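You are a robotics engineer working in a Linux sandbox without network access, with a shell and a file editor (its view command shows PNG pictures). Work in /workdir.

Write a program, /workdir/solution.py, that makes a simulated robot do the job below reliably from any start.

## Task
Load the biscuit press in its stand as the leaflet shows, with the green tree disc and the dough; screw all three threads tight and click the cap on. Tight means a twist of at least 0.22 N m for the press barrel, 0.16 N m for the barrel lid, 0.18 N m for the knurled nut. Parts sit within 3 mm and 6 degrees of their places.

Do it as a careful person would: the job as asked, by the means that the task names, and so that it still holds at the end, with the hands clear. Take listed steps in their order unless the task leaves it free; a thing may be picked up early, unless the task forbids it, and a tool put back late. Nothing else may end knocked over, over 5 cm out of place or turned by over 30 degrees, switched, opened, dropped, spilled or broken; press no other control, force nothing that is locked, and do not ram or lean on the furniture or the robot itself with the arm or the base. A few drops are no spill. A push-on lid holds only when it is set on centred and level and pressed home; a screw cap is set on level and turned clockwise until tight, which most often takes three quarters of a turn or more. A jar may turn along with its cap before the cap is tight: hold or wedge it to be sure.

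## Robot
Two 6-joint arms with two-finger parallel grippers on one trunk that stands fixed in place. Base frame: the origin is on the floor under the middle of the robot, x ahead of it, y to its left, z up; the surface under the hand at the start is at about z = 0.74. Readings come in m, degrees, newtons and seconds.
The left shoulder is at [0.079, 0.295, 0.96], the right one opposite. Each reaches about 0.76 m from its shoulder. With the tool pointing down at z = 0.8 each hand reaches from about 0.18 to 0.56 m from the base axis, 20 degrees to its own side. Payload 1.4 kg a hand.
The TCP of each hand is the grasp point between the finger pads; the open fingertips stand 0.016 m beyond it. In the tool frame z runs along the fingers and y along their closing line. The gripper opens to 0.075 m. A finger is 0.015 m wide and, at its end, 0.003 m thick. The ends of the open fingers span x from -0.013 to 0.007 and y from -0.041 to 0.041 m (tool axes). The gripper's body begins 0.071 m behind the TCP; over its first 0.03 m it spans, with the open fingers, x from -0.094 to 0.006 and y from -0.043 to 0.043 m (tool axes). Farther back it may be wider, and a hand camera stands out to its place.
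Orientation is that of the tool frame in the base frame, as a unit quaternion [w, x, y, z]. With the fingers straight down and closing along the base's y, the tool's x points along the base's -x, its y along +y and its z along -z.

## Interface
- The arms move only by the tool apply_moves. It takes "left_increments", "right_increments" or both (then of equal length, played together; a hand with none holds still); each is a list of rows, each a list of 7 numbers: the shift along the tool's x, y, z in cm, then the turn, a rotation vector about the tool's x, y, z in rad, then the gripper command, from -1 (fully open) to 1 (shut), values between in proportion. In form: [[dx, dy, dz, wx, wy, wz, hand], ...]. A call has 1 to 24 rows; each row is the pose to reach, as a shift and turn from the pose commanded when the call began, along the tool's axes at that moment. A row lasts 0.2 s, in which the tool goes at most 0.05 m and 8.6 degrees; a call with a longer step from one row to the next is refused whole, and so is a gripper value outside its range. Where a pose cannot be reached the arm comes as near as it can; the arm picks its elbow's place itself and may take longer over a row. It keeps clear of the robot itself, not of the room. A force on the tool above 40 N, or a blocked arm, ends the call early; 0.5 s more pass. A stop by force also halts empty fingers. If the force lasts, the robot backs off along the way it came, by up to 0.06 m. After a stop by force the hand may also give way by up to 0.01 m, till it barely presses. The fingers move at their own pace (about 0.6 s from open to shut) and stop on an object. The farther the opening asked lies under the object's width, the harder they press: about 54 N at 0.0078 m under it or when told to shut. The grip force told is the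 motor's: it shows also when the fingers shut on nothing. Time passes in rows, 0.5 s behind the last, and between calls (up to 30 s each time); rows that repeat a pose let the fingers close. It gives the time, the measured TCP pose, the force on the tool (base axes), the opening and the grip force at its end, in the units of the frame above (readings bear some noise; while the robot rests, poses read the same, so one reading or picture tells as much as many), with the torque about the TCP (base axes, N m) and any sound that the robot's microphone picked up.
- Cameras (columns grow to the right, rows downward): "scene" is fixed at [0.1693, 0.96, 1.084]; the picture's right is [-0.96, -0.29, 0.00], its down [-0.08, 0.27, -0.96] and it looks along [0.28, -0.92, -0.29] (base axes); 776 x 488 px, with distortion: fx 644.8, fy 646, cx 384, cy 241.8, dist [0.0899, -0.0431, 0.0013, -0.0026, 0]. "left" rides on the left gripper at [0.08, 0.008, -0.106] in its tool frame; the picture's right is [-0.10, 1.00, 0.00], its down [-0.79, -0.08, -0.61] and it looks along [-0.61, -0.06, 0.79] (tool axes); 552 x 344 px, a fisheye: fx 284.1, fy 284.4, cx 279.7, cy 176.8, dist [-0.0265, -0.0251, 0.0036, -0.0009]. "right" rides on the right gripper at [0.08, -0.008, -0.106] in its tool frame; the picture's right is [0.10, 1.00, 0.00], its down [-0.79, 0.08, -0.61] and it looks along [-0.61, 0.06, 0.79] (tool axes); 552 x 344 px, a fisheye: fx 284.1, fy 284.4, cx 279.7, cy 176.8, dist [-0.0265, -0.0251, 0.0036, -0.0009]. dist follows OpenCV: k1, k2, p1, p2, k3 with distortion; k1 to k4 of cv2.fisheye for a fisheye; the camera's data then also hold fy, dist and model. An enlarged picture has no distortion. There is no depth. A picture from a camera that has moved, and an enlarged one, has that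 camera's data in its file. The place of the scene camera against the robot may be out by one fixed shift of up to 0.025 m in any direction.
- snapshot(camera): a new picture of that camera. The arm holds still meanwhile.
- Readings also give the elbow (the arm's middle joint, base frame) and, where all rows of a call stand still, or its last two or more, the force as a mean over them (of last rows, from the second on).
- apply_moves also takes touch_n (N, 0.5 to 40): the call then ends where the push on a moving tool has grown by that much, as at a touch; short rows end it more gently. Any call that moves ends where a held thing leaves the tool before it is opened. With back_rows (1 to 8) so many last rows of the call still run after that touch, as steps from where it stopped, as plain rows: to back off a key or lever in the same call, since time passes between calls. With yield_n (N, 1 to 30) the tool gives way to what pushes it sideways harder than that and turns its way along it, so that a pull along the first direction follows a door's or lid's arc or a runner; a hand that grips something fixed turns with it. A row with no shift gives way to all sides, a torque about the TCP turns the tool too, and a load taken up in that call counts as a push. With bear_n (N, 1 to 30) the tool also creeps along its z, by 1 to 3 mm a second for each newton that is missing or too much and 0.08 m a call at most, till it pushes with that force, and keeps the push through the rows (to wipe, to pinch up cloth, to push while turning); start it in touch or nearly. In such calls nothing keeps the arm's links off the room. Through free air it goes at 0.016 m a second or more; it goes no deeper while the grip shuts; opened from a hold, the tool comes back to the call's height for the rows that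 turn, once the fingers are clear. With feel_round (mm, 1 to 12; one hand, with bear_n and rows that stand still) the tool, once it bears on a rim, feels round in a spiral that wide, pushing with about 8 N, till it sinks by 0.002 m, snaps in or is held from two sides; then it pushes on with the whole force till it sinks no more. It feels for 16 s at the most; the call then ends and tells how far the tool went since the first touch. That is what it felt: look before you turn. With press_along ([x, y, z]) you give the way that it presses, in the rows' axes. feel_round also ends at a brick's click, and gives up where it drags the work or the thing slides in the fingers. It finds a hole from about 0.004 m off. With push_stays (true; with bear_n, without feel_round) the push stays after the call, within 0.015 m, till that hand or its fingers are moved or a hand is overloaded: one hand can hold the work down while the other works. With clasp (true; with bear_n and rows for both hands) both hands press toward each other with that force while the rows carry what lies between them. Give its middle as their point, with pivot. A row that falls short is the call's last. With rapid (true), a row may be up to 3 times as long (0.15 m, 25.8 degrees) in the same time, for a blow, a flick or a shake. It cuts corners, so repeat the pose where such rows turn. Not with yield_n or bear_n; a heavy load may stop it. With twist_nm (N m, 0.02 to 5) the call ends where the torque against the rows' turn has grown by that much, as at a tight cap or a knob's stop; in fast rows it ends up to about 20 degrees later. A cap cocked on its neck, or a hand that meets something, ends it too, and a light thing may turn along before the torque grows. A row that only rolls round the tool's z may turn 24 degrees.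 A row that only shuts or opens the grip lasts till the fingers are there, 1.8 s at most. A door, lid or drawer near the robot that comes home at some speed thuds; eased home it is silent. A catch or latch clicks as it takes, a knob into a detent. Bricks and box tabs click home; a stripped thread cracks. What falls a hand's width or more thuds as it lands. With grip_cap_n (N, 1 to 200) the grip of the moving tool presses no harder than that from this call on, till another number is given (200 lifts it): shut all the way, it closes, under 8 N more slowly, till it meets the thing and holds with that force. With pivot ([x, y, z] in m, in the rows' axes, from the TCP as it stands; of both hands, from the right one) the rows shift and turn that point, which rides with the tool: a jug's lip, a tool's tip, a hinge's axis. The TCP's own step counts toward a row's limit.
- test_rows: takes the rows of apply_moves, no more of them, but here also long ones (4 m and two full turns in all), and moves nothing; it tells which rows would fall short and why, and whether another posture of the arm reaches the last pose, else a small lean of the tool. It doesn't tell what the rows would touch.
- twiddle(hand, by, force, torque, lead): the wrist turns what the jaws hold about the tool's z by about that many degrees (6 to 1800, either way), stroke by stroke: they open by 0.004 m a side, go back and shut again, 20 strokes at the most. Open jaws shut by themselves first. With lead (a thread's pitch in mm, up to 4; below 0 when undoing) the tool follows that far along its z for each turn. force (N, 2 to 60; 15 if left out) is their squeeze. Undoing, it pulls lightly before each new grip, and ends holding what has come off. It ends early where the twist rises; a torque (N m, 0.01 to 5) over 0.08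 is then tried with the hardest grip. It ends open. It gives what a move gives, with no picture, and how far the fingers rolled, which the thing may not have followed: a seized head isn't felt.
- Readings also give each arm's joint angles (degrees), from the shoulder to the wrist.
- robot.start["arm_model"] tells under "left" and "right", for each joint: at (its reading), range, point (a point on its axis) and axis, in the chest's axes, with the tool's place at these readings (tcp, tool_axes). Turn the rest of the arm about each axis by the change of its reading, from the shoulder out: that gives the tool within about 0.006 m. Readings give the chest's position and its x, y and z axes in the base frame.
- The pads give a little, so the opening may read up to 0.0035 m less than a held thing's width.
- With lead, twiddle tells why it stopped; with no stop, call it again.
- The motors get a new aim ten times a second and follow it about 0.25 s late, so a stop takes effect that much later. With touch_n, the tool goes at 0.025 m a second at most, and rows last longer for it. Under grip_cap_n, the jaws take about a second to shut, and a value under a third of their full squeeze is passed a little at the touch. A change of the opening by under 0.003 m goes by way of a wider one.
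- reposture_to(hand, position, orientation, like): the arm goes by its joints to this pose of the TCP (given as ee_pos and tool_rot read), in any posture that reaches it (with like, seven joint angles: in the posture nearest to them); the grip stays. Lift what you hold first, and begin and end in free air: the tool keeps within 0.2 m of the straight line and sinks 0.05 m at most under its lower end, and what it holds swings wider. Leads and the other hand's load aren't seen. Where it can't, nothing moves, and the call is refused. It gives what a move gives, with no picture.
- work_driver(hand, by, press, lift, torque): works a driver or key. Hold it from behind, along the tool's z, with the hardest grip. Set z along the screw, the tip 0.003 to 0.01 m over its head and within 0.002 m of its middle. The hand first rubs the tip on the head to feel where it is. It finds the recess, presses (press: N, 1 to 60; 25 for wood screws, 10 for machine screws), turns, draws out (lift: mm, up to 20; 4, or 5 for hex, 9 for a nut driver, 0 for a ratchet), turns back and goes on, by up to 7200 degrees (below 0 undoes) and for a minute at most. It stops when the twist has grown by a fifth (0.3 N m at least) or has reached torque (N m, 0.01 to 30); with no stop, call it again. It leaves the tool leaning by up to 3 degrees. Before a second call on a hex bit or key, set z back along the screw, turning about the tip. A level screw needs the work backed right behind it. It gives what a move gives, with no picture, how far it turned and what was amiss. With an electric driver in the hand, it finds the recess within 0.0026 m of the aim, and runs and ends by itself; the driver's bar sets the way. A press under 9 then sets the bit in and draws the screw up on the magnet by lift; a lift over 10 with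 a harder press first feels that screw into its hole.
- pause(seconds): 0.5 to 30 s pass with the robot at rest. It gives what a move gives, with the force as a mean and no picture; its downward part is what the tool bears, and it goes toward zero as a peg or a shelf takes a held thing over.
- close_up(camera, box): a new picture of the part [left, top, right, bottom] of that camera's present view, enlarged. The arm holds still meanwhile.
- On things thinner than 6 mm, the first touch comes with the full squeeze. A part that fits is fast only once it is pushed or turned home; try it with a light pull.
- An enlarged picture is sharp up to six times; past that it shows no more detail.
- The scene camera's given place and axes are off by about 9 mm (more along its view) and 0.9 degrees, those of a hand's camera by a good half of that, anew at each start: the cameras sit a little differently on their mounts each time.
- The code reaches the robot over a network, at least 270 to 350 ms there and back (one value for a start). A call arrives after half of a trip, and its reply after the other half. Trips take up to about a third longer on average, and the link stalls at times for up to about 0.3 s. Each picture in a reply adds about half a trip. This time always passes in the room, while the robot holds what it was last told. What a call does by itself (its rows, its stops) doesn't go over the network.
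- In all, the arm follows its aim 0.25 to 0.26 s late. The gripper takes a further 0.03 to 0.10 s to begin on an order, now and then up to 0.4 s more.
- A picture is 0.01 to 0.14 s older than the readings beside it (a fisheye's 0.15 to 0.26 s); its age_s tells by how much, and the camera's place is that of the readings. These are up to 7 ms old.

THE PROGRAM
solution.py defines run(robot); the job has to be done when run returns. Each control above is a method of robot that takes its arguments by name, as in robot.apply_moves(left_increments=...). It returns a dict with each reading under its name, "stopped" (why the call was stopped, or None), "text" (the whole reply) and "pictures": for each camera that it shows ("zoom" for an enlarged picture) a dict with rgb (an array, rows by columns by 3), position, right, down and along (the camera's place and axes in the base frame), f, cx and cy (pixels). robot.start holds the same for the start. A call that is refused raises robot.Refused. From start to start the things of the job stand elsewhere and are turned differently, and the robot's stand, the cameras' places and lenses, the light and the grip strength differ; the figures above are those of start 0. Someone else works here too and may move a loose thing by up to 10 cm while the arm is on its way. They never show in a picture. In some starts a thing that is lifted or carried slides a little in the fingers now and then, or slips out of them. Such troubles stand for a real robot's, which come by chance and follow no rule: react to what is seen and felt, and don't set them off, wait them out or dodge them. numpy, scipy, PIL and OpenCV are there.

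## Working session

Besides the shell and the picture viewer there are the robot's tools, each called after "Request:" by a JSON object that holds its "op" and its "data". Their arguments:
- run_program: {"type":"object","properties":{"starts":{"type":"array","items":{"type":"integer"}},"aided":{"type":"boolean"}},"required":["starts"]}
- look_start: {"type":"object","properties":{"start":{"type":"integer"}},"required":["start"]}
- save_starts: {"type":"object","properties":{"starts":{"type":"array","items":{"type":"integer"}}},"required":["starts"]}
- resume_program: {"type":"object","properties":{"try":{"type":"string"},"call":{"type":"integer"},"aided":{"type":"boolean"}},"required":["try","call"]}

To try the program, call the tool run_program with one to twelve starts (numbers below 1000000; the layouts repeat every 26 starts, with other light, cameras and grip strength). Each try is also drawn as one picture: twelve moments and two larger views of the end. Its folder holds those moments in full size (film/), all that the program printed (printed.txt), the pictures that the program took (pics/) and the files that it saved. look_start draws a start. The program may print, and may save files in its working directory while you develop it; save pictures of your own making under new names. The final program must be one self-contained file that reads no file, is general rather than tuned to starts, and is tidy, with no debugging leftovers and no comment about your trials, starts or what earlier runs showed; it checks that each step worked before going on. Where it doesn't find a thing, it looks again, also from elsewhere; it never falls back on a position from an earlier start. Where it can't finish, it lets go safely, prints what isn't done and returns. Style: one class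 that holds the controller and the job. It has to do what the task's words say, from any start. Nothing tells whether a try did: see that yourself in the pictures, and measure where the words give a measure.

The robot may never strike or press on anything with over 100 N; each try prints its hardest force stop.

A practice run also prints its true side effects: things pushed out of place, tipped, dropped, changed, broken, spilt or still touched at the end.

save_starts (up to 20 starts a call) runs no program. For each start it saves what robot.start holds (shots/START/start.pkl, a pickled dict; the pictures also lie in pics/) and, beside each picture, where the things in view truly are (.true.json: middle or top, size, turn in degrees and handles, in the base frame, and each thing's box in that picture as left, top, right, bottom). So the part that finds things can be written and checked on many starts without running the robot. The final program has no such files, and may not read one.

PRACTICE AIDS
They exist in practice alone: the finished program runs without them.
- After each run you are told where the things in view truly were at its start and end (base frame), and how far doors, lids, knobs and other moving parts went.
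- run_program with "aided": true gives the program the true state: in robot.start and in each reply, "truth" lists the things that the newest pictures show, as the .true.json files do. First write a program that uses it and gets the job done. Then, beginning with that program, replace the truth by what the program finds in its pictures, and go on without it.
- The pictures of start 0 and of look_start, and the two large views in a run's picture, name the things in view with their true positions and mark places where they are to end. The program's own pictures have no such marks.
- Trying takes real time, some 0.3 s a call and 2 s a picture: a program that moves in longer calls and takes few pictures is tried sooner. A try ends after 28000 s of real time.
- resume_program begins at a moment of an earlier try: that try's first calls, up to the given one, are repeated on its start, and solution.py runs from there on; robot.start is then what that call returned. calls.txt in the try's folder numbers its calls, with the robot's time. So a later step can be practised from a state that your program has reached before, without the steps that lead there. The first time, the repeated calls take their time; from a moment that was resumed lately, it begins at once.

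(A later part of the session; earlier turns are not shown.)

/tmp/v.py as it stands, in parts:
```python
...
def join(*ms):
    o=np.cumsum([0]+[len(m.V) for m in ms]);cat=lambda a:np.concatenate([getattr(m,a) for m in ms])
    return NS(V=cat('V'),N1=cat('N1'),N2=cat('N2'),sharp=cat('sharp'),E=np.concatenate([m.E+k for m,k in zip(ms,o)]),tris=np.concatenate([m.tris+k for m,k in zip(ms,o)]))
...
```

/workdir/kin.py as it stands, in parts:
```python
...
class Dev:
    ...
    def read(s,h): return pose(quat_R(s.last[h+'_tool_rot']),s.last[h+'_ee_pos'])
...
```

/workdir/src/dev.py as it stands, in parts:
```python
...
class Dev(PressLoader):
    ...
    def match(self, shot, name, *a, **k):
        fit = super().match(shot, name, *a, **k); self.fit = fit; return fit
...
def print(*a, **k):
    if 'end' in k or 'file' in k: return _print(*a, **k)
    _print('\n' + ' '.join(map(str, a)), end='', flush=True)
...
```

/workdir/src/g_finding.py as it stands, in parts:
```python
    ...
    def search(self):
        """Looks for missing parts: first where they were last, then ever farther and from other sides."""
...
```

Request:
{"op": "run_program", "data": {"starts": [93,87,129], "aided": true}}

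```text
start 93: the program ran to its end; ended at 1398 s after 734 calls; force stops 0; side effects: none; picture: runs/046_start93/film.png
truly, at the start (base frame, m): filling stand middle [0.324, 0.039, 0.752], turned -10.0 degrees; disc ring middle [0.301, 0.241, 0.749], turned 159.0 degrees; tree disc middle [0.436, 0.314, 0.76], turned -107.0 degrees; chilled dough roll middle [0.383, 0.52, 0.772], turned -127.0 degrees; press plunger middle [0.517, -0.25, 0.807], turned 65.0 degrees; finger bar middle [0.493, -0.023, 0.744], turned -77.0 degrees; press barrel middle [0.575, 0.094, 0.785], turned 89.0 degrees; barrel lid middle [0.336, -0.13, 0.757], turned -34.0 degrees; knurled nut middle [0.216, -0.178, 0.746], turned 122.0 degrees; push cap middle [0.459, -0.135, 0.753], turned 41.0 degrees; heart disc middle [0.413, 0.239, 0.76], turned -107.0 degrees; disc rest middle [0.436, 0.314, 0.749], turned -107.0 degrees; star disc middle [0.458, 0.388, 0.76], turned -107.0 degrees; dough coaster middle [0.3, 0.425, 0.743], turned -90.0 degrees
truly, at the end (base frame, m): filling stand middle [0.324, 0.039, 0.752], turned -10.0 degrees; disc ring middle [0.324, 0.039, 0.763], turned 108.0 degrees; chilled dough roll middle [0.325, 0.04, 0.795], turned 155.0 degrees; press plunger middle [0.325, 0.039, 0.895], turned 111.0 degrees; finger bar middle [0.324, 0.039, 0.863], turned -99.0 degrees; press barrel middle [0.324, 0.039, 0.808], turned -82.0 degrees; barrel lid middle [0.324, 0.039, 0.861], turned 133.0 degrees; knurled nut middle [0.324, 0.039, 0.873], turned 175.0 degrees; push cap middle [0.325, 0.039, 0.964], turned 71.0 degrees; dough coaster middle [0.3, 0.425, 0.743], turned -90.0 degrees; star disc middle [0.458, 0.388, 0.76], turned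 -107.0 degrees; heart disc middle [0.413, 0.239, 0.76], turned -107.0 degrees; disc rest middle [0.436, 0.314, 0.749], turned -107.0 degrees
calls 734 pics 165 real 1258 in calls 1172

start 87: the program ran to its end; ended at 1196 s after 592 calls; force stops 0; side effects: none; picture: runs/046_start87/film.png
truly, at the start (base frame, m): filling stand middle [0.373, 0.029, 0.752], turned -144.0 degrees; disc ring middle [0.236, 0.211, 0.749], turned 8.0 degrees; tree disc middle [0.481, 0.267, 0.76], turned -90.0 degrees; chilled dough roll middle [0.204, 0.443, 0.772], turned -57.0 degrees; press plunger middle [0.432, -0.18, 0.807], turned -154.0 degrees; finger bar middle [0.358, -0.353, 0.744], turned -83.0 degrees; press barrel middle [0.391, 0.406, 0.785], turned -83.0 degrees; barrel lid middle [0.279, -0.155, 0.757], turned -73.0 degrees; knurled nut middle [0.234, -0.231, 0.746], turned -60.0 degrees; push cap middle [0.524, -0.16, 0.753], turned 170.0 degrees; heart disc middle [0.481, 0.189, 0.76], turned -90.0 degrees; disc rest middle [0.481, 0.267, 0.749], turned -90.0 degrees; dough coaster middle [0.3, 0.375, 0.743], turned -90.0 degrees; star disc middle [0.48, 0.345, 0.76], turned -90.0 degrees; biscuit press leaflet middle [0.714, -0.011, 0.873], turned -104.0 degrees
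truly, at the end (base frame, m): filling stand middle [0.373, 0.029, 0.752], turned -144.0 degrees; disc ring middle [0.373, 0.029, 0.763], turned -86.0 degrees; tree disc middle [0.373, 0.028, 0.76], turned -111.0 degrees; chilled dough roll middle [0.372, 0.03, 0.795], turned -83.0 degrees; press plunger middle [0.373, 0.029, 0.895], turned -129.0 degrees; finger bar middle [0.374, 0.03, 0.863], turned -54.0 degrees; press barrel middle [0.373, 0.029, 0.808], turned 17.0 degrees; barrel lid middle [0.373, 0.029, 0.861], turned 140.0 degrees; knurled nut middle [0.373, 0.029, 0.873], turned -29.0 degrees; push cap middle [0.373, 0.029, 0.964], turned -144.0 degrees; dough coaster middle [0.3, 0.375, 0.743], turned -90.0 degrees; star disc middle [0.48, 0.345, 0.76], turned -90.0 degrees; disc rest middle [0.481, 0.267, 0.749], turned -90.0 degrees; heart disc middle [0.481, 0.189, 0.76], turned -90.0 degrees
calls 592 pics 142 real 1027 in calls 942

start 129: the program ran to its end; ended at 1303 s after 648 calls; force stops 0; side effects: none; picture: runs/046_start129/film.png
truly, at the start (base frame, m): filling stand middle [0.543, 0.035, 0.752], turned -133.0 degrees; disc ring middle [0.375, 0.113, 0.749], turned -58.0 degrees; tree disc middle [0.598, 0.315, 0.76], turned -73.0 degrees; chilled dough roll middle [0.386, 0.261, 0.772], turned -76.0 degrees; press plunger middle [0.29, -0.238, 0.807], turned -110.0 degrees; finger bar middle [0.548, -0.229, 0.744], turned 16.0 degrees; press barrel middle [0.3, 0.239, 0.785], turned 60.0 degrees; barrel lid middle [0.332, -0.041, 0.757], turned -116.0 degrees; knurled nut middle [0.507, -0.311, 0.746], turned -149.0 degrees; push cap middle [0.381, -0.125, 0.753], turned 96.0 degrees; dough coaster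 middle [0.35, 0.425, 0.743], turned -90.0 degrees; heart disc middle [0.621, 0.241, 0.76], turned -73.0 degrees; disc rest middle [0.598, 0.315, 0.749], turned -73.0 degrees; star disc middle [0.575, 0.39, 0.76], turned -73.0 degrees
truly, at the end (base frame, m): filling stand middle [0.543, 0.036, 0.752], turned -134.0 degrees; disc ring middle [0.543, 0.036, 0.763], turned -76.0 degrees; tree disc middle [0.543, 0.034, 0.76], turned -79.0 degrees; chilled dough roll middle [0.544, 0.035, 0.795], turned -58.0 degrees; press plunger middle [0.543, 0.036, 0.895], turned -64.0 degrees; finger bar middle [0.543, 0.035, 0.863], turned -45.0 degrees; press barrel middle [0.543, 0.036, 0.808], turned -167.0 degrees; barrel lid middle [0.543, 0.036, 0.861], turned 86.0 degrees; knurled nut middle [0.543, 0.036, 0.873], turned -128.0 degrees; push cap middle [0.543, 0.036, 0.964], turned 121.0 degrees; dough coaster middle [0.35, 0.425, 0.743], turned -90.0 degrees; star disc middle [0.575, 0.39, 0.76], turned -73.0 degrees; disc rest middle [0.598, 0.315, 0.749], turned -73.0 degrees; heart disc middle [0.621, 0.241, 0.76], turned -73.0 degrees
calls 648 pics 165 real 1123 in calls 1021
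```

```bash
cd /workdir; cat > lz <<'E'
#!/usr/bin/env python3
# lz run... : only what is unusual
import sys,re,glob
for pat in sys.argv[1:]:
  for run in sorted(glob.glob('/workdir/runs/'+pat+'*')):
    print('#####',run.split('/')[-1]);L=open(run+'/log.txt').read().split('\n');out='';tw=[]
    for l in L:
        l=re.sub(r' +',' ',l).replace('[ ','[').strip()
        if m:=re.match(r'== checkpoint (\w+) call (\d+)',l):
            if '_' not in m[1]: print(out);out='%s@%s:'%(m[1],m[2])
        elif m:=re.match(r'(PICK|DRAG) \w+ (\w)\w+ cost (\S+) pitch (\S+)(.*)',l):
            out+=' %s %s c%s p%s%s%s'%(m[1][0],m[2],m[3],m[4],' VIA'*('VIA' in l),''.join(' tilt'+t for t in re.findall(r'tilt (\d\d+)',l)))
        elif m:=re.match(r'LOWER \w+ \w+ (\w+) \[.*?\] true (?:\[.*?\] )?(\[.*?\]) lean \S+ grip \[(.*?)\]',l):
            g=[float(x) for x in m[3].split()];out+=' %s%s'%('L' if m[1]=='True' else 'FAIL',m[2])+(' grip%s'%g if max(map(abs,g))>3 else '');tw=[]
        elif m:=re.search(r' turn (\S+) dz \S+ twist (\S+)',l):
            if abs(float(m[1]))>4: tw=[]
            else: tw.append(m[2].replace('0.','.'))
        elif l.startswith('>>'):
            if l.split()[1] in('barrel','lid','nut'): out+=' tw '+' '.join(tw)
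            out+=' => '+re.search(r'foot (\[.*?\])',l)[1]
        elif re.match(r'#\d+[lr]\b',l):
            n=out.split('@')[0]
            if 'MISS-'+n+' ' in l: out+=' miss'+l.split()[0]
        elif l and not re.match(r'width|#\d+ wide (left|right)$',l) and 'torque grew' not in l and 'retook' not in l and (out or 'wide' not in l): out+=' {'+l.replace('; the commanded pose is now the measured one','').replace('apply_moves ','')[:110]+'}'
    print(out)
E
chmod +x lz; ./lz 046
```

```text
##### 046_start129

ring@65: P r c2.6 p35 miss#89l L[-0.3 0.7 0.9] => [-0.8 0.2 13.6]
disc@95: P l c3.9 p35 miss#121r miss#124r L[0.1 -0.1 3.7] miss#129r => [-0.1 0. 17.6]
barrel@129: P r c0.0 p50 miss#149l miss#153l miss#157l L[0.1 0. 0. ] miss#226r tw .19 .28 .38 .48 .62 .05 => [-0. 0.1 23. ]
dough@226: P r c0.4 p45 {#241 stopped in row 10 (right hand): the held thing left the tool} {Trying again: the dough slipped out of the fingers.} {#248 wide left dough} P l c1.8 p55 tilt90 L[-1. 0.1 1.7] grip[1.6, 0.2, -1.8, 0.2, -11.3, -0.3] => [-0.1 -1.7 22.9]
plunger@282: P l c0.0 p55 L[-0.8 -0. 0.5] => [-0.3 0.2 89. ]
lid@313: P l c0.6 p52 L[0.2 0.1 0.8] L[-0.1 -0.4 1. ] tw .31 .29 .29 .32 .30 .31 .48 .62 .07 => [-0.2 -0.1 103.4]
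bar@425: P r c7.3 p35 VIA miss#447r {#448 wide right bar} P l c3.7 p51 L[-1.5 -0.4 0.8] L[-0.8 -0.7 0.8] => [-0.7 -0.5 118.3]
nut@487: P r c2.6 p48 L[-0.2 -0. 2. ] L[-0.1 0.3 1.1] tw .15 .18 .28 .30 .33 .41 .54 -.00 => [0.1 -0. 127.2]
cap@597: P l c0.6 p45 L[0.3 -1. -1.1] {#637 heard: snap} => [0.4 0.1 211.5] {The press is loaded, its three threads are tight and the cap has clicked on.}
##### 046_start87

ring@61: {#64 wide left dough} {#66 wide left dough} {#70 wide right dough} P r c6.7 p43 {#86 right hand out of reach, approached as far as the arm can: row 10 (row 10: the arm would meet the robot's } {#87 right hand out of reach, approached as far as the arm can: row 7 (row 7: the arm would meet the robot's bo} L[0.4 -0.8 0.6] => [-0.2 -0.3 13.9]
disc@110: P l c4.1 p35 L[-0.4 -0.6 3.7] => [-0.6 -0.8 18. ]
barrel@142: P l c0.0 p50 L[0.6 0.1 0.6] miss#224l tw .12 .24 .42 .49 .71 -.01 => [-0.3 0.3 22.6]
dough@225: P l c5.1 p15 L[0.4 0.1 0.7] => [-0.3 1.3 22.5]
plunger@257: P r c0.0 p55 L[-0.7 -0.2 0.6] => [-0.7 0.1 89.2]
lid@286: P l c0.6 p52 L[0.3 -0.2 -0.5] L[0.3 0.2 -0.1] tw .24 .33 .25 .33 .25 .28 .30 .55 .04 => [0.1 -0.3 103.3]
bar@403: P r c6.7 p48 L[-0.3 1. 0.2] L[0.3 -0.8 -0.1] => [0.2 -0.6 118.1]
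nut@444: P l c2.2 p48 L[0.1 -1.1 0.1] L[-0.3 0.5 0.1] tw .21 .31 .38 .34 .34 .40 .50 .05 => [0.1 0.2 127.3]
cap@546: P r c0.7 p45 L[-0.3 0.1 0.6] {#581 heard: snap} => [-1. -0.1 211.6] {The press is loaded, its three threads are tight and the cap has clicked on.}
##### 046_start93

ring@60: P r c2.6 p35 {#79 stopped in row 14 (right hand): the held thing left the tool} {Trying again: the ring slipped out of the fingers.} miss#89l miss#90r miss#93l miss#94r => [0. -0. 14.] {DOES NOT SIT} {#98 wide left ring} P r c2.5 p35 L[-0.5 0. 3.1] => [0.5 0.2 14.1]
disc@126: P l c3.8 p35 L[-0.4 -0.7 1.7] grip[-3.2, 0.0, 2.0, -0.3, 0.5, 0.3] => [-0.4 -0.9 18.1]
barrel@157: P r c0.0 p50 L[-0.1 0.6 0.1] tw .23 .32 .54 .11 => [-0.6 -0.4 23.2]
dough@277: P l c0.5 p45 L[0.4 1.8 0.1] => [-0.6 -0.9 23. ]
plunger@307: P r c0.0 p55 L[-0.1 -0.9 -0.2] => [-0.1 0.2 88.9]
lid@337: P r c0.9 p52 L[0.9 -0.4 -0.9] L[-0.4 0.4 -0.1] tw .21 .25 .24 .27 .28 .27 .37 .61 .00 => [0.3 0.1 103.5]
bar@488: P l c4.3 p48 L[0.8 -0.2 0.7] L[-0.1 -0.3 0.5] => [0.1 0.2 117.9]
nut@530: P l c3.2 p48 miss#554r L[-0.6 0.1 0.3] miss#563r L[0.3 1.1 0.5] tw .26 .26 .30 .38 .40 .44 .51 .04 => [0.2 -0.2 127.4]
cap@687: P r c0.6 p45 L[0.9 -1.1 1.1] {#723 heard: snap} => [-0.7 -0.6 211.1] {The press is loaded, its three threads are tight and the cap has clicked on.}
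```

```bash
cd /workdir && ls && wc -l src/*.py && cat build.sh
```

```text
__pycache__
arms.pkl
body.pkl
build.sh
c1.py
c10.py
c11.py
c12.py
c13.py
c14.py
c15.py
c16.py
c17.py
c18.py
c19.py
c2.py
c20.py
c21.py
c22.py
c23.py
c24.py
c25.py
c26.py
c27.py
c28.py
c29.py
c3.py
c30.py
c31.py
c32.py
c33.py
c34.py
c35.py
c36.py
c37.py
c38.py
c38b.py
c39.py
c4.py
c40.py
c41.py
c42.py
c43.py
c44.py
c45.py
c46.py
c47.py
c48.py
c49.py
c5.py
c50.py
c51.py
c52.py
c53.py
c54.py
c6.py
c6b.py
c7.py
c8.py
c9.py
cal1.pkl
e1.py
e2.py
e3.py
e4.py
e5.py
ed.py
exp.py
flaws.pkl
full.py
kin.py
layouts.pkl
lg
low.py
lq
lz
mont.py
mounts.pkl
off.py
old
pics
runs
shapes.py
shots
shw.py
solution.py
src
start0
v
vis.py
   249 src/a_geometry.py
   116 src/b_shapes.py
   156 src/c_edges.py
   125 src/d_colours.py
   111 src/dev.py
   193 src/e_state.py
   101 src/f_seeing.py
   137 src/g_finding.py
   141 src/h_moving.py
   210 src/i_handling.py
   309 src/j_job.py
  1848 total
#!/bin/sh
# build.sh        -> dev build (src/[a-z]_*.py + src/dev.py + exp.py);  build.sh final -> final program
cd /workdir
if [ "$1" = final ]; then cat src/[a-z]_*.py > solution.py; else cat src/[a-z]_*.py src/dev.py ${1:-exp.py} > solution.py; fi
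python3 -m py_compile solution.py
```

```bash
cd /workdir && cat src/a_geometry.py src/b_shapes.py
```

```text
"""Loads the biscuit press: ring, tree disc, barrel, dough, plunger, lid, finger bar, nut and cap.

Every part has a small mesh whose edges are fitted to close-ups from the hand cameras. One Kalman
filter turns these fits into the places of the parts and the errors of both arms. One hand works
while the other watches from the side. Lengths are in metres unless said otherwise, angles in
radians, and poses are 4 x 4 matrices (or stacks of them).
"""
from copy import deepcopy
from itertools import cycle, product
from types import SimpleNamespace as Record

import cv2
import numpy as np
from numpy.linalg import inv, norm
from scipy.spatial.transform import Rotation

MM, DEG = 1e-3, np.pi / 180
X, Y, Z = range(3)
HANDS = ("left", "right")
OTHER = {"left": "right", "right": "left"}
SIDE = {"left": -1, "right": 1}
TABLE = 0.74


# ------------------------------------------------------------------------------------------ poses

def shift(x, y, z):
    offset = np.stack(np.broadcast_arrays(x, y, z), -1)
    pose = np.tile(np.eye(4), offset.shape[:-1] + (1, 1))
    pose[..., :3, 3] = offset
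    return pose


def rise(z):
    return shift(0, 0, z)


def turn(axis, angle):
    pose = np.tile(np.eye(4), np.shape(angle) + (1, 1))
    i, j = (axis + 1) % 3, (axis + 2) % 3
    pose[..., i, i] = pose[..., j, j] = np.cos(angle)
    pose[..., j, i], pose[..., i, j] = np.sin(angle), -np.sin(angle)
    return pose


def as_pose(step):
    """The pose that a screw motion leads to, given as a shift and a rotation vector."""
    way, spin = np.array(step, float).reshape(2, 3)
    pose = shift(*way + np.cross(spin, way / 2 + np.cross(spin, way) / 6))
    pose[:3, :3] = cv2.Rodrigues(spin)[0]
    return pose


def as_step(pose):
    """The screw motion that leads to a pose."""
    place, spin = pose[..., :3, 3], Rotation.from_matrix(pose[..., :3, :3]).as_rotvec()
    return np.concatenate([place - np.cross(spin, place / 2 - np.cross(spin, place) / 12), spin], -1)


def straight(start, end, pace, turn_pace):
    """Poses that lead from one pose to another in even steps of at most these sizes."""
    step = as_step(inv(start) @ end)
    count = int(max(norm(step[:3]) / pace, norm(step[3:]) / turn_pace)) + 1
    return [start @ as_pose(step * k / count) for k in range(1, count)] + [end]


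def apply(pose, points):
    return np.asarray(points) @ pose[:3, :3].T + pose[:3, 3]


def adjoint(pose):
    """Maps a small step in a pose's own axes to the same motion about the origin."""
    out = np.kron(np.eye(2), pose[:3, :3])
    out[:3, 3:] = np.cross(pose[:3, 3], pose[:3, :3].T).T
    return out


def wrap(angle, period=2 * np.pi):
    return (angle + period / 2) % period - period / 2


def heading(vector):
    return np.arctan2(vector[..., Y], vector[..., X])


def lean(pose):
    return np.arccos(np.clip(pose[..., Z, Z], -1, 1))


def steps(start, end, pace):
    return np.linspace(start, end, int(abs(end - start) / pace) + 2)[1:]


def eased(path):
    """A row of points, without its first, in steps that begin and end gently."""
    count = len(path) + 1
    marks = np.cumsum(np.minimum(np.minimum(np.arange(1, count + 1) / 2, np.arange(count, 0, -1) / 4), 1))
    return np.array([np.interp(marks, np.linspace(0, marks[-1], len(path)), column) for column in path.T]).T


def grid(*axes):
    return [values.ravel() for values in np.meshgrid(*axes, indexing="ij")]


# ------------------------------------------------------------------------------------------- arms

JOINT_AXES = (Z, Y, Y, Y, X, Z)
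JOINT_ZEROS = np.array([0, 0, 0, 0, 90, 0]) * DEG
JOINT_LIMITS = np.array([[-100, -85, 20, -88, 8, -118], [125, 118, 172, 88, 172, 118]]) * DEG
LINKS = np.array([[20, 0, 0], [0, 0, 264], [-60, 0, 245], [0, 0, 74.1], [0, 0, 0], [44, 0, 166.2]]) * MM
STRETCHED = 38 * DEG  # with its elbow straighter than this the arm sways and holds its height poorly
PARKED = np.array([-15, -30, 115, 55, 90, 0]) * DEG
ARM_WEIGHTS = [(2, rise(0), 11.8), (3, rise(0), 7.8), (4, rise(0), 4.9), (6, shift(-0.044, 0, -0.1), 9.8)]
FULL_OPENING = 0.075
PAD = shift(0.5 * MM, 0, 9 * MM)
# Sections of a finger in mm: z, back edge, inner face and outer face. Its front is flat.
FINGER = np.array([[-62, -94, 3.9, 24.6], [-50.4, -64.5, 3.2, 23.7], [-11.7, -29.8, 0.83, 7.54],
                   [1.7, -17.7, 0, 5.13], [15.5, -5.25, 0, 2.64]])
FINGER_FRONT = 6.1


def shoulder(hand):
    return np.array([0.06, -0.3 * SIDE[hand], 0.96])


def joint_signs(hand):
    return np.array([SIDE[hand], 1, 1, 1, SIDE[hand], SIDE[hand]])


def frames(hand, joints, flaws=None):
    """The frames of the six joints and of the tool; flaws are small errors ahead of each joint."""
    angles = (joints - JOINT_ZEROS) * joint_signs(hand)
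    chain = [shift(*shoulder(hand))]
    for i, axis in enumerate(JOINT_AXES):
        if flaws is not None:
            chain[i] = chain[i] @ flaws[i]
        chain.append(chain[i] @ turn(axis, angles[..., i]) @ shift(*LINKS[i]))
    return chain


def solve_joints(hand, tool):
    """Inverse kinematics. A pose out of reach gives a stretched elbow, which is past its limit."""
    wrist = (tool @ np.append(-LINKS[5], 1))[..., :3] - shoulder(hand)
    swing = heading(wrist)
    local = turn(Z, -swing) @ tool
    pitch = np.arctan2(local[..., X, Z], local[..., Z, Z])
    out = norm(wrist[..., :2], axis=-1) - LINKS[0, X] - LINKS[3, Z] * np.sin(pitch)
    up = wrist[..., Z] - LINKS[3, Z] * np.cos(pitch)
    upper, fore = norm(LINKS[1:3], axis=1)
    bend = np.arccos(np.clip((out ** 2 + up ** 2 - upper ** 2 - fore ** 2) / (2 * upper * fore), -1, 1))
    lift = np.arctan2(out, up) - np.arctan2(fore * np.sin(bend), upper + fore * np.cos(bend))
    elbow = bend - np.arctan2(LINKS[2, X], LINKS[2, Z])
    angles = [swing, lift, elbow, wrap(pitch - lift - elbow), -np.arcsin(np.clip(local[..., Y, Z], -1, 1)),
              np.arctan2(local[..., Y, X], local[..., Y, Y])]
    return np.stack(angles, -1) * joint_signs(hand) + JOINT_ZEROS


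def joint_room(joints):
    """How far the nearest joint is from its limit."""
    return np.minimum(joints - JOINT_LIMITS[0], JOINT_LIMITS[1] - joints).min(-1)


def joint_loads(hand, joints, weights):
    """The torque on each joint from weights, each given as (frame, place in that frame, newtons)."""
    chain, loads = frames(hand, joints), np.zeros(np.shape(joints))
    for (i, axis), (link, place, weight) in product(enumerate(JOINT_AXES), weights):
        if link > i:
            moment = np.cross((chain[link] @ place - chain[i])[..., :3, 3], [0, 0, -weight])
            loads[..., i] += (moment * chain[i][..., :3, axis]).sum(-1)
    return loads * joint_signs(hand)


def grip_pose(azimuth, pitch, height):
    """The tool in a part's frame: pads on the part's axis, fingers pitched from upright, tips this high."""
    height = height + 5.6 * MM * np.abs(np.sin(pitch)) + 6.5 * MM * np.cos(pitch)
    return rise(height) @ turn(Z, azimuth) @ turn(Y, np.pi - pitch) @ inv(PAD)


def backed_off(tool, share=1):
    """The pose from which a grip is approached, and to which the hand withdraws."""
    return rise(0.035 * share) @ tool @ rise(-0.035 * share)


def hand_balls(opening):
    """Balls (x, y, z, radius) that cover the gripper and its camera, in the tool's frame."""
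    balls = []
    for z in (14, 8, 0, -10, -22, -35, -48, -60):
        back, inner, outer = (np.interp(z, FINGER[:, 0], FINGER[:, k]) for k in (1, 2, 3))
        radius = (outer - inner) / 2
        for x, side in product(np.linspace(back + radius, FINGER_FRONT - radius, 2 if z > 5 else 4), (-1, 1)):
            balls.append([x, side * (opening / MM / 2 + inner + radius), z, radius])
    balls += [[x, y, -72, 8] for x, y in product(range(-86, 0, 14), (-10, 0, 10))]
    balls += [[x, y, -86, 20] for x, y in product((-74, -44, -14), (-32, 0, 32))]
    balls += [[-44, 0, z, 40] for z in (-115, -145, -175)]
    balls += [[15, 0, -119, 14], [50, 0, -119, 16]]
    balls += [[89 - 3 * ahead, y, -118 + 4 * ahead, 14] for ahead, y in product((-1, 1), (-10, 10))]
    return np.array(balls) * MM


def carried(frame, balls):
    return balls[:, :3] @ np.swapaxes(frame[..., :3, :3], -1, -2) + frame[..., None, :3, 3]


def arm_gaps(chain, tool_balls, solids):
    """The gaps from an arm with these frames to the table, to each solid and to its own upper arm."""
    forearm = np.array([[0, 0, z, 38] for z in range(-200, 1, 40)]) * MM
    wrist = np.array([[-35, 0, -37, 36], [-45, 0, 0, 40]]) * MM
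    centres = [carried(chain[3], forearm), carried(chain[4], wrist), carried(chain[6], tool_balls)]
    room = clearance(np.concatenate(centres, -2), np.r_[forearm, wrist, tool_balls][:, 3], solids)
    own = clearance(carried(inv(chain[2]) @ chain[6], tool_balls), tool_balls[:, 3], [(np.eye(4), post(50, -300, 40))])
    return np.concatenate([room, own[..., 1:]], -1)


def arm_solids(chain, opening):
    """Roomy solids round an arm that stands still."""
    return [(chain[2], post(60, -300, 55)), (chain[3], post(55, -290, 50)),
            (chain[4] @ shift(-0.025, 0, 0), block(70, 50, -80, 45, 40)),
            (chain[6] @ shift(-0.044, 0, 0), block(60, 72, -170, -40, 20)),
            (chain[6] @ shift(-0.02, 0, 0), block(32, opening / MM / 2 + 22, -40, 20, 10)),
            (chain[6] @ shift(0.055, 0, 0), block(62, 30, -145, -92, 10))]


# ----------------------------------------------------------------------------------------- solids

def block(half_x, half_y, bottom, top, corner=1):
    """An upright block with rounded corners, given in mm."""
    return np.array([half_x, half_y, bottom, top, corner]) * MM


def post(radius, bottom, top):
    return block(radius, radius, bottom, top, radius)


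def clearance(centres, radii, solids):
    """For each set of balls, its gap to the table and to each of the placed solids."""
    gaps = [(centres[..., Z] - TABLE - radii).min(-1)]
    points = centres.reshape(-1, 3).T.astype(np.float32)
    for pose, solid in solids:
        half_x, half_y, bottom, top, corner = solid.tolist()
        into = inv(pose).astype(np.float32)
        x, y, z = into[:3, :3] @ points + into[:3, 3:]
        x, y = np.abs(x) - half_x + corner, np.abs(y) - half_y + corner
        side = np.sqrt(np.maximum(x, 0) ** 2 + np.maximum(y, 0) ** 2) + np.minimum(np.maximum(x, y), 0) - corner
        up = np.abs(z - (bottom + top) / 2) - (top - bottom) / 2
        away = np.sqrt(np.maximum(side, 0) ** 2 + np.maximum(up, 0) ** 2) + np.minimum(np.maximum(side, up), 0)
        gaps.append((away.reshape(centres.shape[:-1]) - radii).min(-1))
    return np.stack(gaps, -1)


# ----------------------------------------------------------------------- shapes, all given in mm

AROUND = np.arange(48) * 2 * np.pi / 48


def circle(radius, z):
    return np.c_[radius * np.cos(AROUND), radius * np.sin(AROUND), np.full(len(AROUND), z)]


def hexagon(apothem, z):
    return circle(apothem / np.cos(AROUND % (np.pi / 3) - np.pi / 6), z)


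def mirrored(quarter, z):
    half = np.r_[quarter, quarter[::-1] * [-1, 1]]
    return np.c_[np.r_[half, -half], np.full(2 * len(half), z)]


def arc(x, y, radius, first, last, count):
    angles = np.linspace(first, last, count)
    return np.c_[x + radius * np.cos(angles), y + radius * np.sin(angles)]


def oblong(half_x, half_y, corner, z):
    return mirrored(arc(half_x - corner, half_y - corner, corner, 0, np.pi / 2, 12), z)


def bar_outline(inset, z):
    end = arc(46, 1.9, 9 - inset, 0, np.pi / 2, 6)
    return mirrored(np.r_[end, arc(0, 0, 18.9 - inset, np.arcsin((10.9 - inset) / (18.9 - inset)), 1.48, 6)], z)


def loft(rings, creases=(), opaque=True):
    """A mesh through the rings. Its edges show as outlines, at sharp corners and at the creases."""
    points = np.array(rings) * MM
    count, size = points.shape[:2]
    points = points.reshape(-1, 3)
    here = np.arange(count * size).reshape(count, size)
    ahead = np.roll(here, -1, 1)
    normals = np.cross(points[ahead[1:]] - points[here[:-1]], points[here[1:]] - points[ahead[:-1]])
    normals /= norm(normals, axis=2, keepdims=True) + 1e-15
    level = np.abs(normals[..., Z]).min(1) > 0.9999
    normals[level] = np.sign(normals[level].sum(1, keepdims=True)) * [0, 0, 1]
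    one = np.r_[normals[:-1], np.roll(normals, 1, 1)].reshape(-1, 3)
    other = np.r_[normals[1:], normals].reshape(-1, 3)
    sharp = (one * other).sum(1) < 0.6
    sharp[:(count - 2) * size] = np.repeat(np.isin(np.arange(1, count - 1), creases), size)
    edges = np.c_[np.r_[here[1:-1], here[:-1]].ravel(), np.r_[ahead[1:-1], here[1:]].ravel()]
    faces = np.c_[np.r_[here[:-1], here[:-1]].ravel(), np.r_[ahead[:-1], ahead[1:]].ravel(),
                  np.r_[ahead[1:], here[1:]].ravel()]
    return Record(edges=points[edges], one=one, other=other, sharp=sharp, faces=points[faces if opaque else faces[:0]])


def lathe(profile, creases=(), opaque=True):
    return loft([circle(radius, z) for radius, z in profile], creases, opaque)


def puck(radius, height, bevel):
    return lathe([(0, 0), (radius - bevel, 0), (radius, bevel), (radius, height - bevel), (radius - bevel, height),
                  (0, height)])


def tapered_box(sections):
    """A mesh through rectangles, each given as (x0, x1, y0, y1, z)."""
    rings = [np.array([[x1, y0, z], [x1, y1, z], [x0, y1, z], [x0, y0, z]]) for x0, x1, y0, y1, z in sections]
    return loft([np.tile(rings[0].mean(0), (4, 1)), *rings, np.tile(rings[-1].mean(0), (4, 1))])


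def joined(*meshes):
    return Record(**{key: np.concatenate([vars(mesh)[key] for mesh in meshes]) for key in vars(meshes[0])})


def fingers_mesh(opening):
    half = opening / MM / 2
    return joined(*(tapered_box([(back, FINGER_FRONT, *sorted([side * (half + inner), side * (half + outer)]), z)
                                 for z, back, inner, outer in FINGER]) for side in (-1, 1)))


PALM = tapered_box([(-94, 6, -43, 43, -100), (-94, 6, -70, 70, -58)])
DISC = puck(22.5, 5, 0.6)
MESHES = {
    "stand": loft([circle(0, 0), oblong(64.7, 64.7, 4.9, 0), oblong(68, 68, 8.2, 3.3), oblong(68, 68, 8.2, 22.1),
                   oblong(67.4, 67.4, 7.6, 23.4), oblong(66.1, 66.1, 6.3, 24), circle(45, 24), hexagon(30.05, 24),
                   hexagon(28.67, 22.2), hexagon(28.67, 14), circle(0, 14)], creases=(7, 8, 9)),
    "ring": loft([circle(19, 3.6), circle(19, 0), hexagon(27.5, 0), hexagon(27.85, 1), hexagon(27.85, 18),
                  circle(24.7, 18), circle(23.4, 16.9), circle(23.4, 3.6), circle(19, 3.6), circle(19, 0)],
                 creases=(4, 5, 6, 8)),
    "disc": DISC, "heart": DISC, "star": DISC,
    "barrel": joined(lathe([(22.1, 70.4), (22.85, 70.4), (22.85, 77.1), (22.1, 77.1)], creases=(1, 2)),
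                     lathe([(20, 0), (22.4, 0), (22.1, 90), (20.9, 90), (20.9, 80)], creases=(2, 3), opaque=False)),
    "dough": puck(18, 65, 2.7),
    "plunger": lathe([(0, 0), (18.4, 0), (19.4, 1), (19.4, 8), (18.9, 8.5), (4.95, 8.5), (4.95, 133), (3.6, 135),
                      (0, 135)]),
    "lid": lathe([(0, 0), (27.35, 0), (27.35, 12.8), (26.4, 14.7), (8.8, 14.7), (8.8, 34), (7.8, 35), (5.4, 35),
                  (5.4, 15), (0, 15)], creases=(7,)),
    "bar": loft([circle(9.5, 9), circle(9.5, 0), bar_outline(1, 0), bar_outline(0, 1.5), bar_outline(0, 7.5),
                 bar_outline(1, 9), circle(9.5, 9), circle(9.5, 0)], creases=(6,)),
    "nut": lathe([(9.4, 12), (9.4, 0), (15.3, 0), (16.2, 1), (16.2, 11), (15.3, 12), (9.4, 12), (9.4, 0)],
                 creases=(5, 6)),
    "cap": lathe([(0, 0), (11.9, 0), (11.9, 11.9), (17.8, 11.9), (18.9, 14.2), (18.9, 22), (15, 26), (0, 26)]),
    "coaster": puck(44, 6, 1),
}
SOLIDS = {
    "stand": [block(68, 68, 0, 24, 8)], "ring": [post(29, 0, 18)],
    "disc": [post(22.5, 0, 5)], "heart": [post(22.5, 0, 5)], "star": [post(22.5, 0, 5)],
    "barrel": [post(22.8, 0, 90)], "dough": [post(18, 0, 65)], "plunger": [post(19.4, 0, 9), post(5, 0, 135)],
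    "lid": [post(27.4, 0, 15), post(8.8, 0, 35)], "bar": [post(19, 0, 9), block(55, 11, 0, 9, 9)],
    "nut": [post(16.2, 0, 12)], "cap": [post(12, 0, 12), post(19, 12, 26)], "coaster": [post(44, 0, 6)],
    "disc rest": [block(115, 32, 0, 18)], "leaflet": [block(215, 193 - 48 * k, 0, 66 * k + 50) for k in range(4)],
}
ROBOT_BODY = [(np.eye(4), block(155, 435, 780, 885)), (np.eye(4), post(80, 0, 1600)),
              *((shift(*shoulder(hand)), post(70, -100, 50)) for hand in HANDS)]
HEIGHT = {name: max(solid[3] for solid in solids) for name, solids in SOLIDS.items()}
RADIUS = {name: norm(mesh.edges - [0, 0, HEIGHT[name] / 2], axis=2).max() for name, mesh in MESHES.items()}
```

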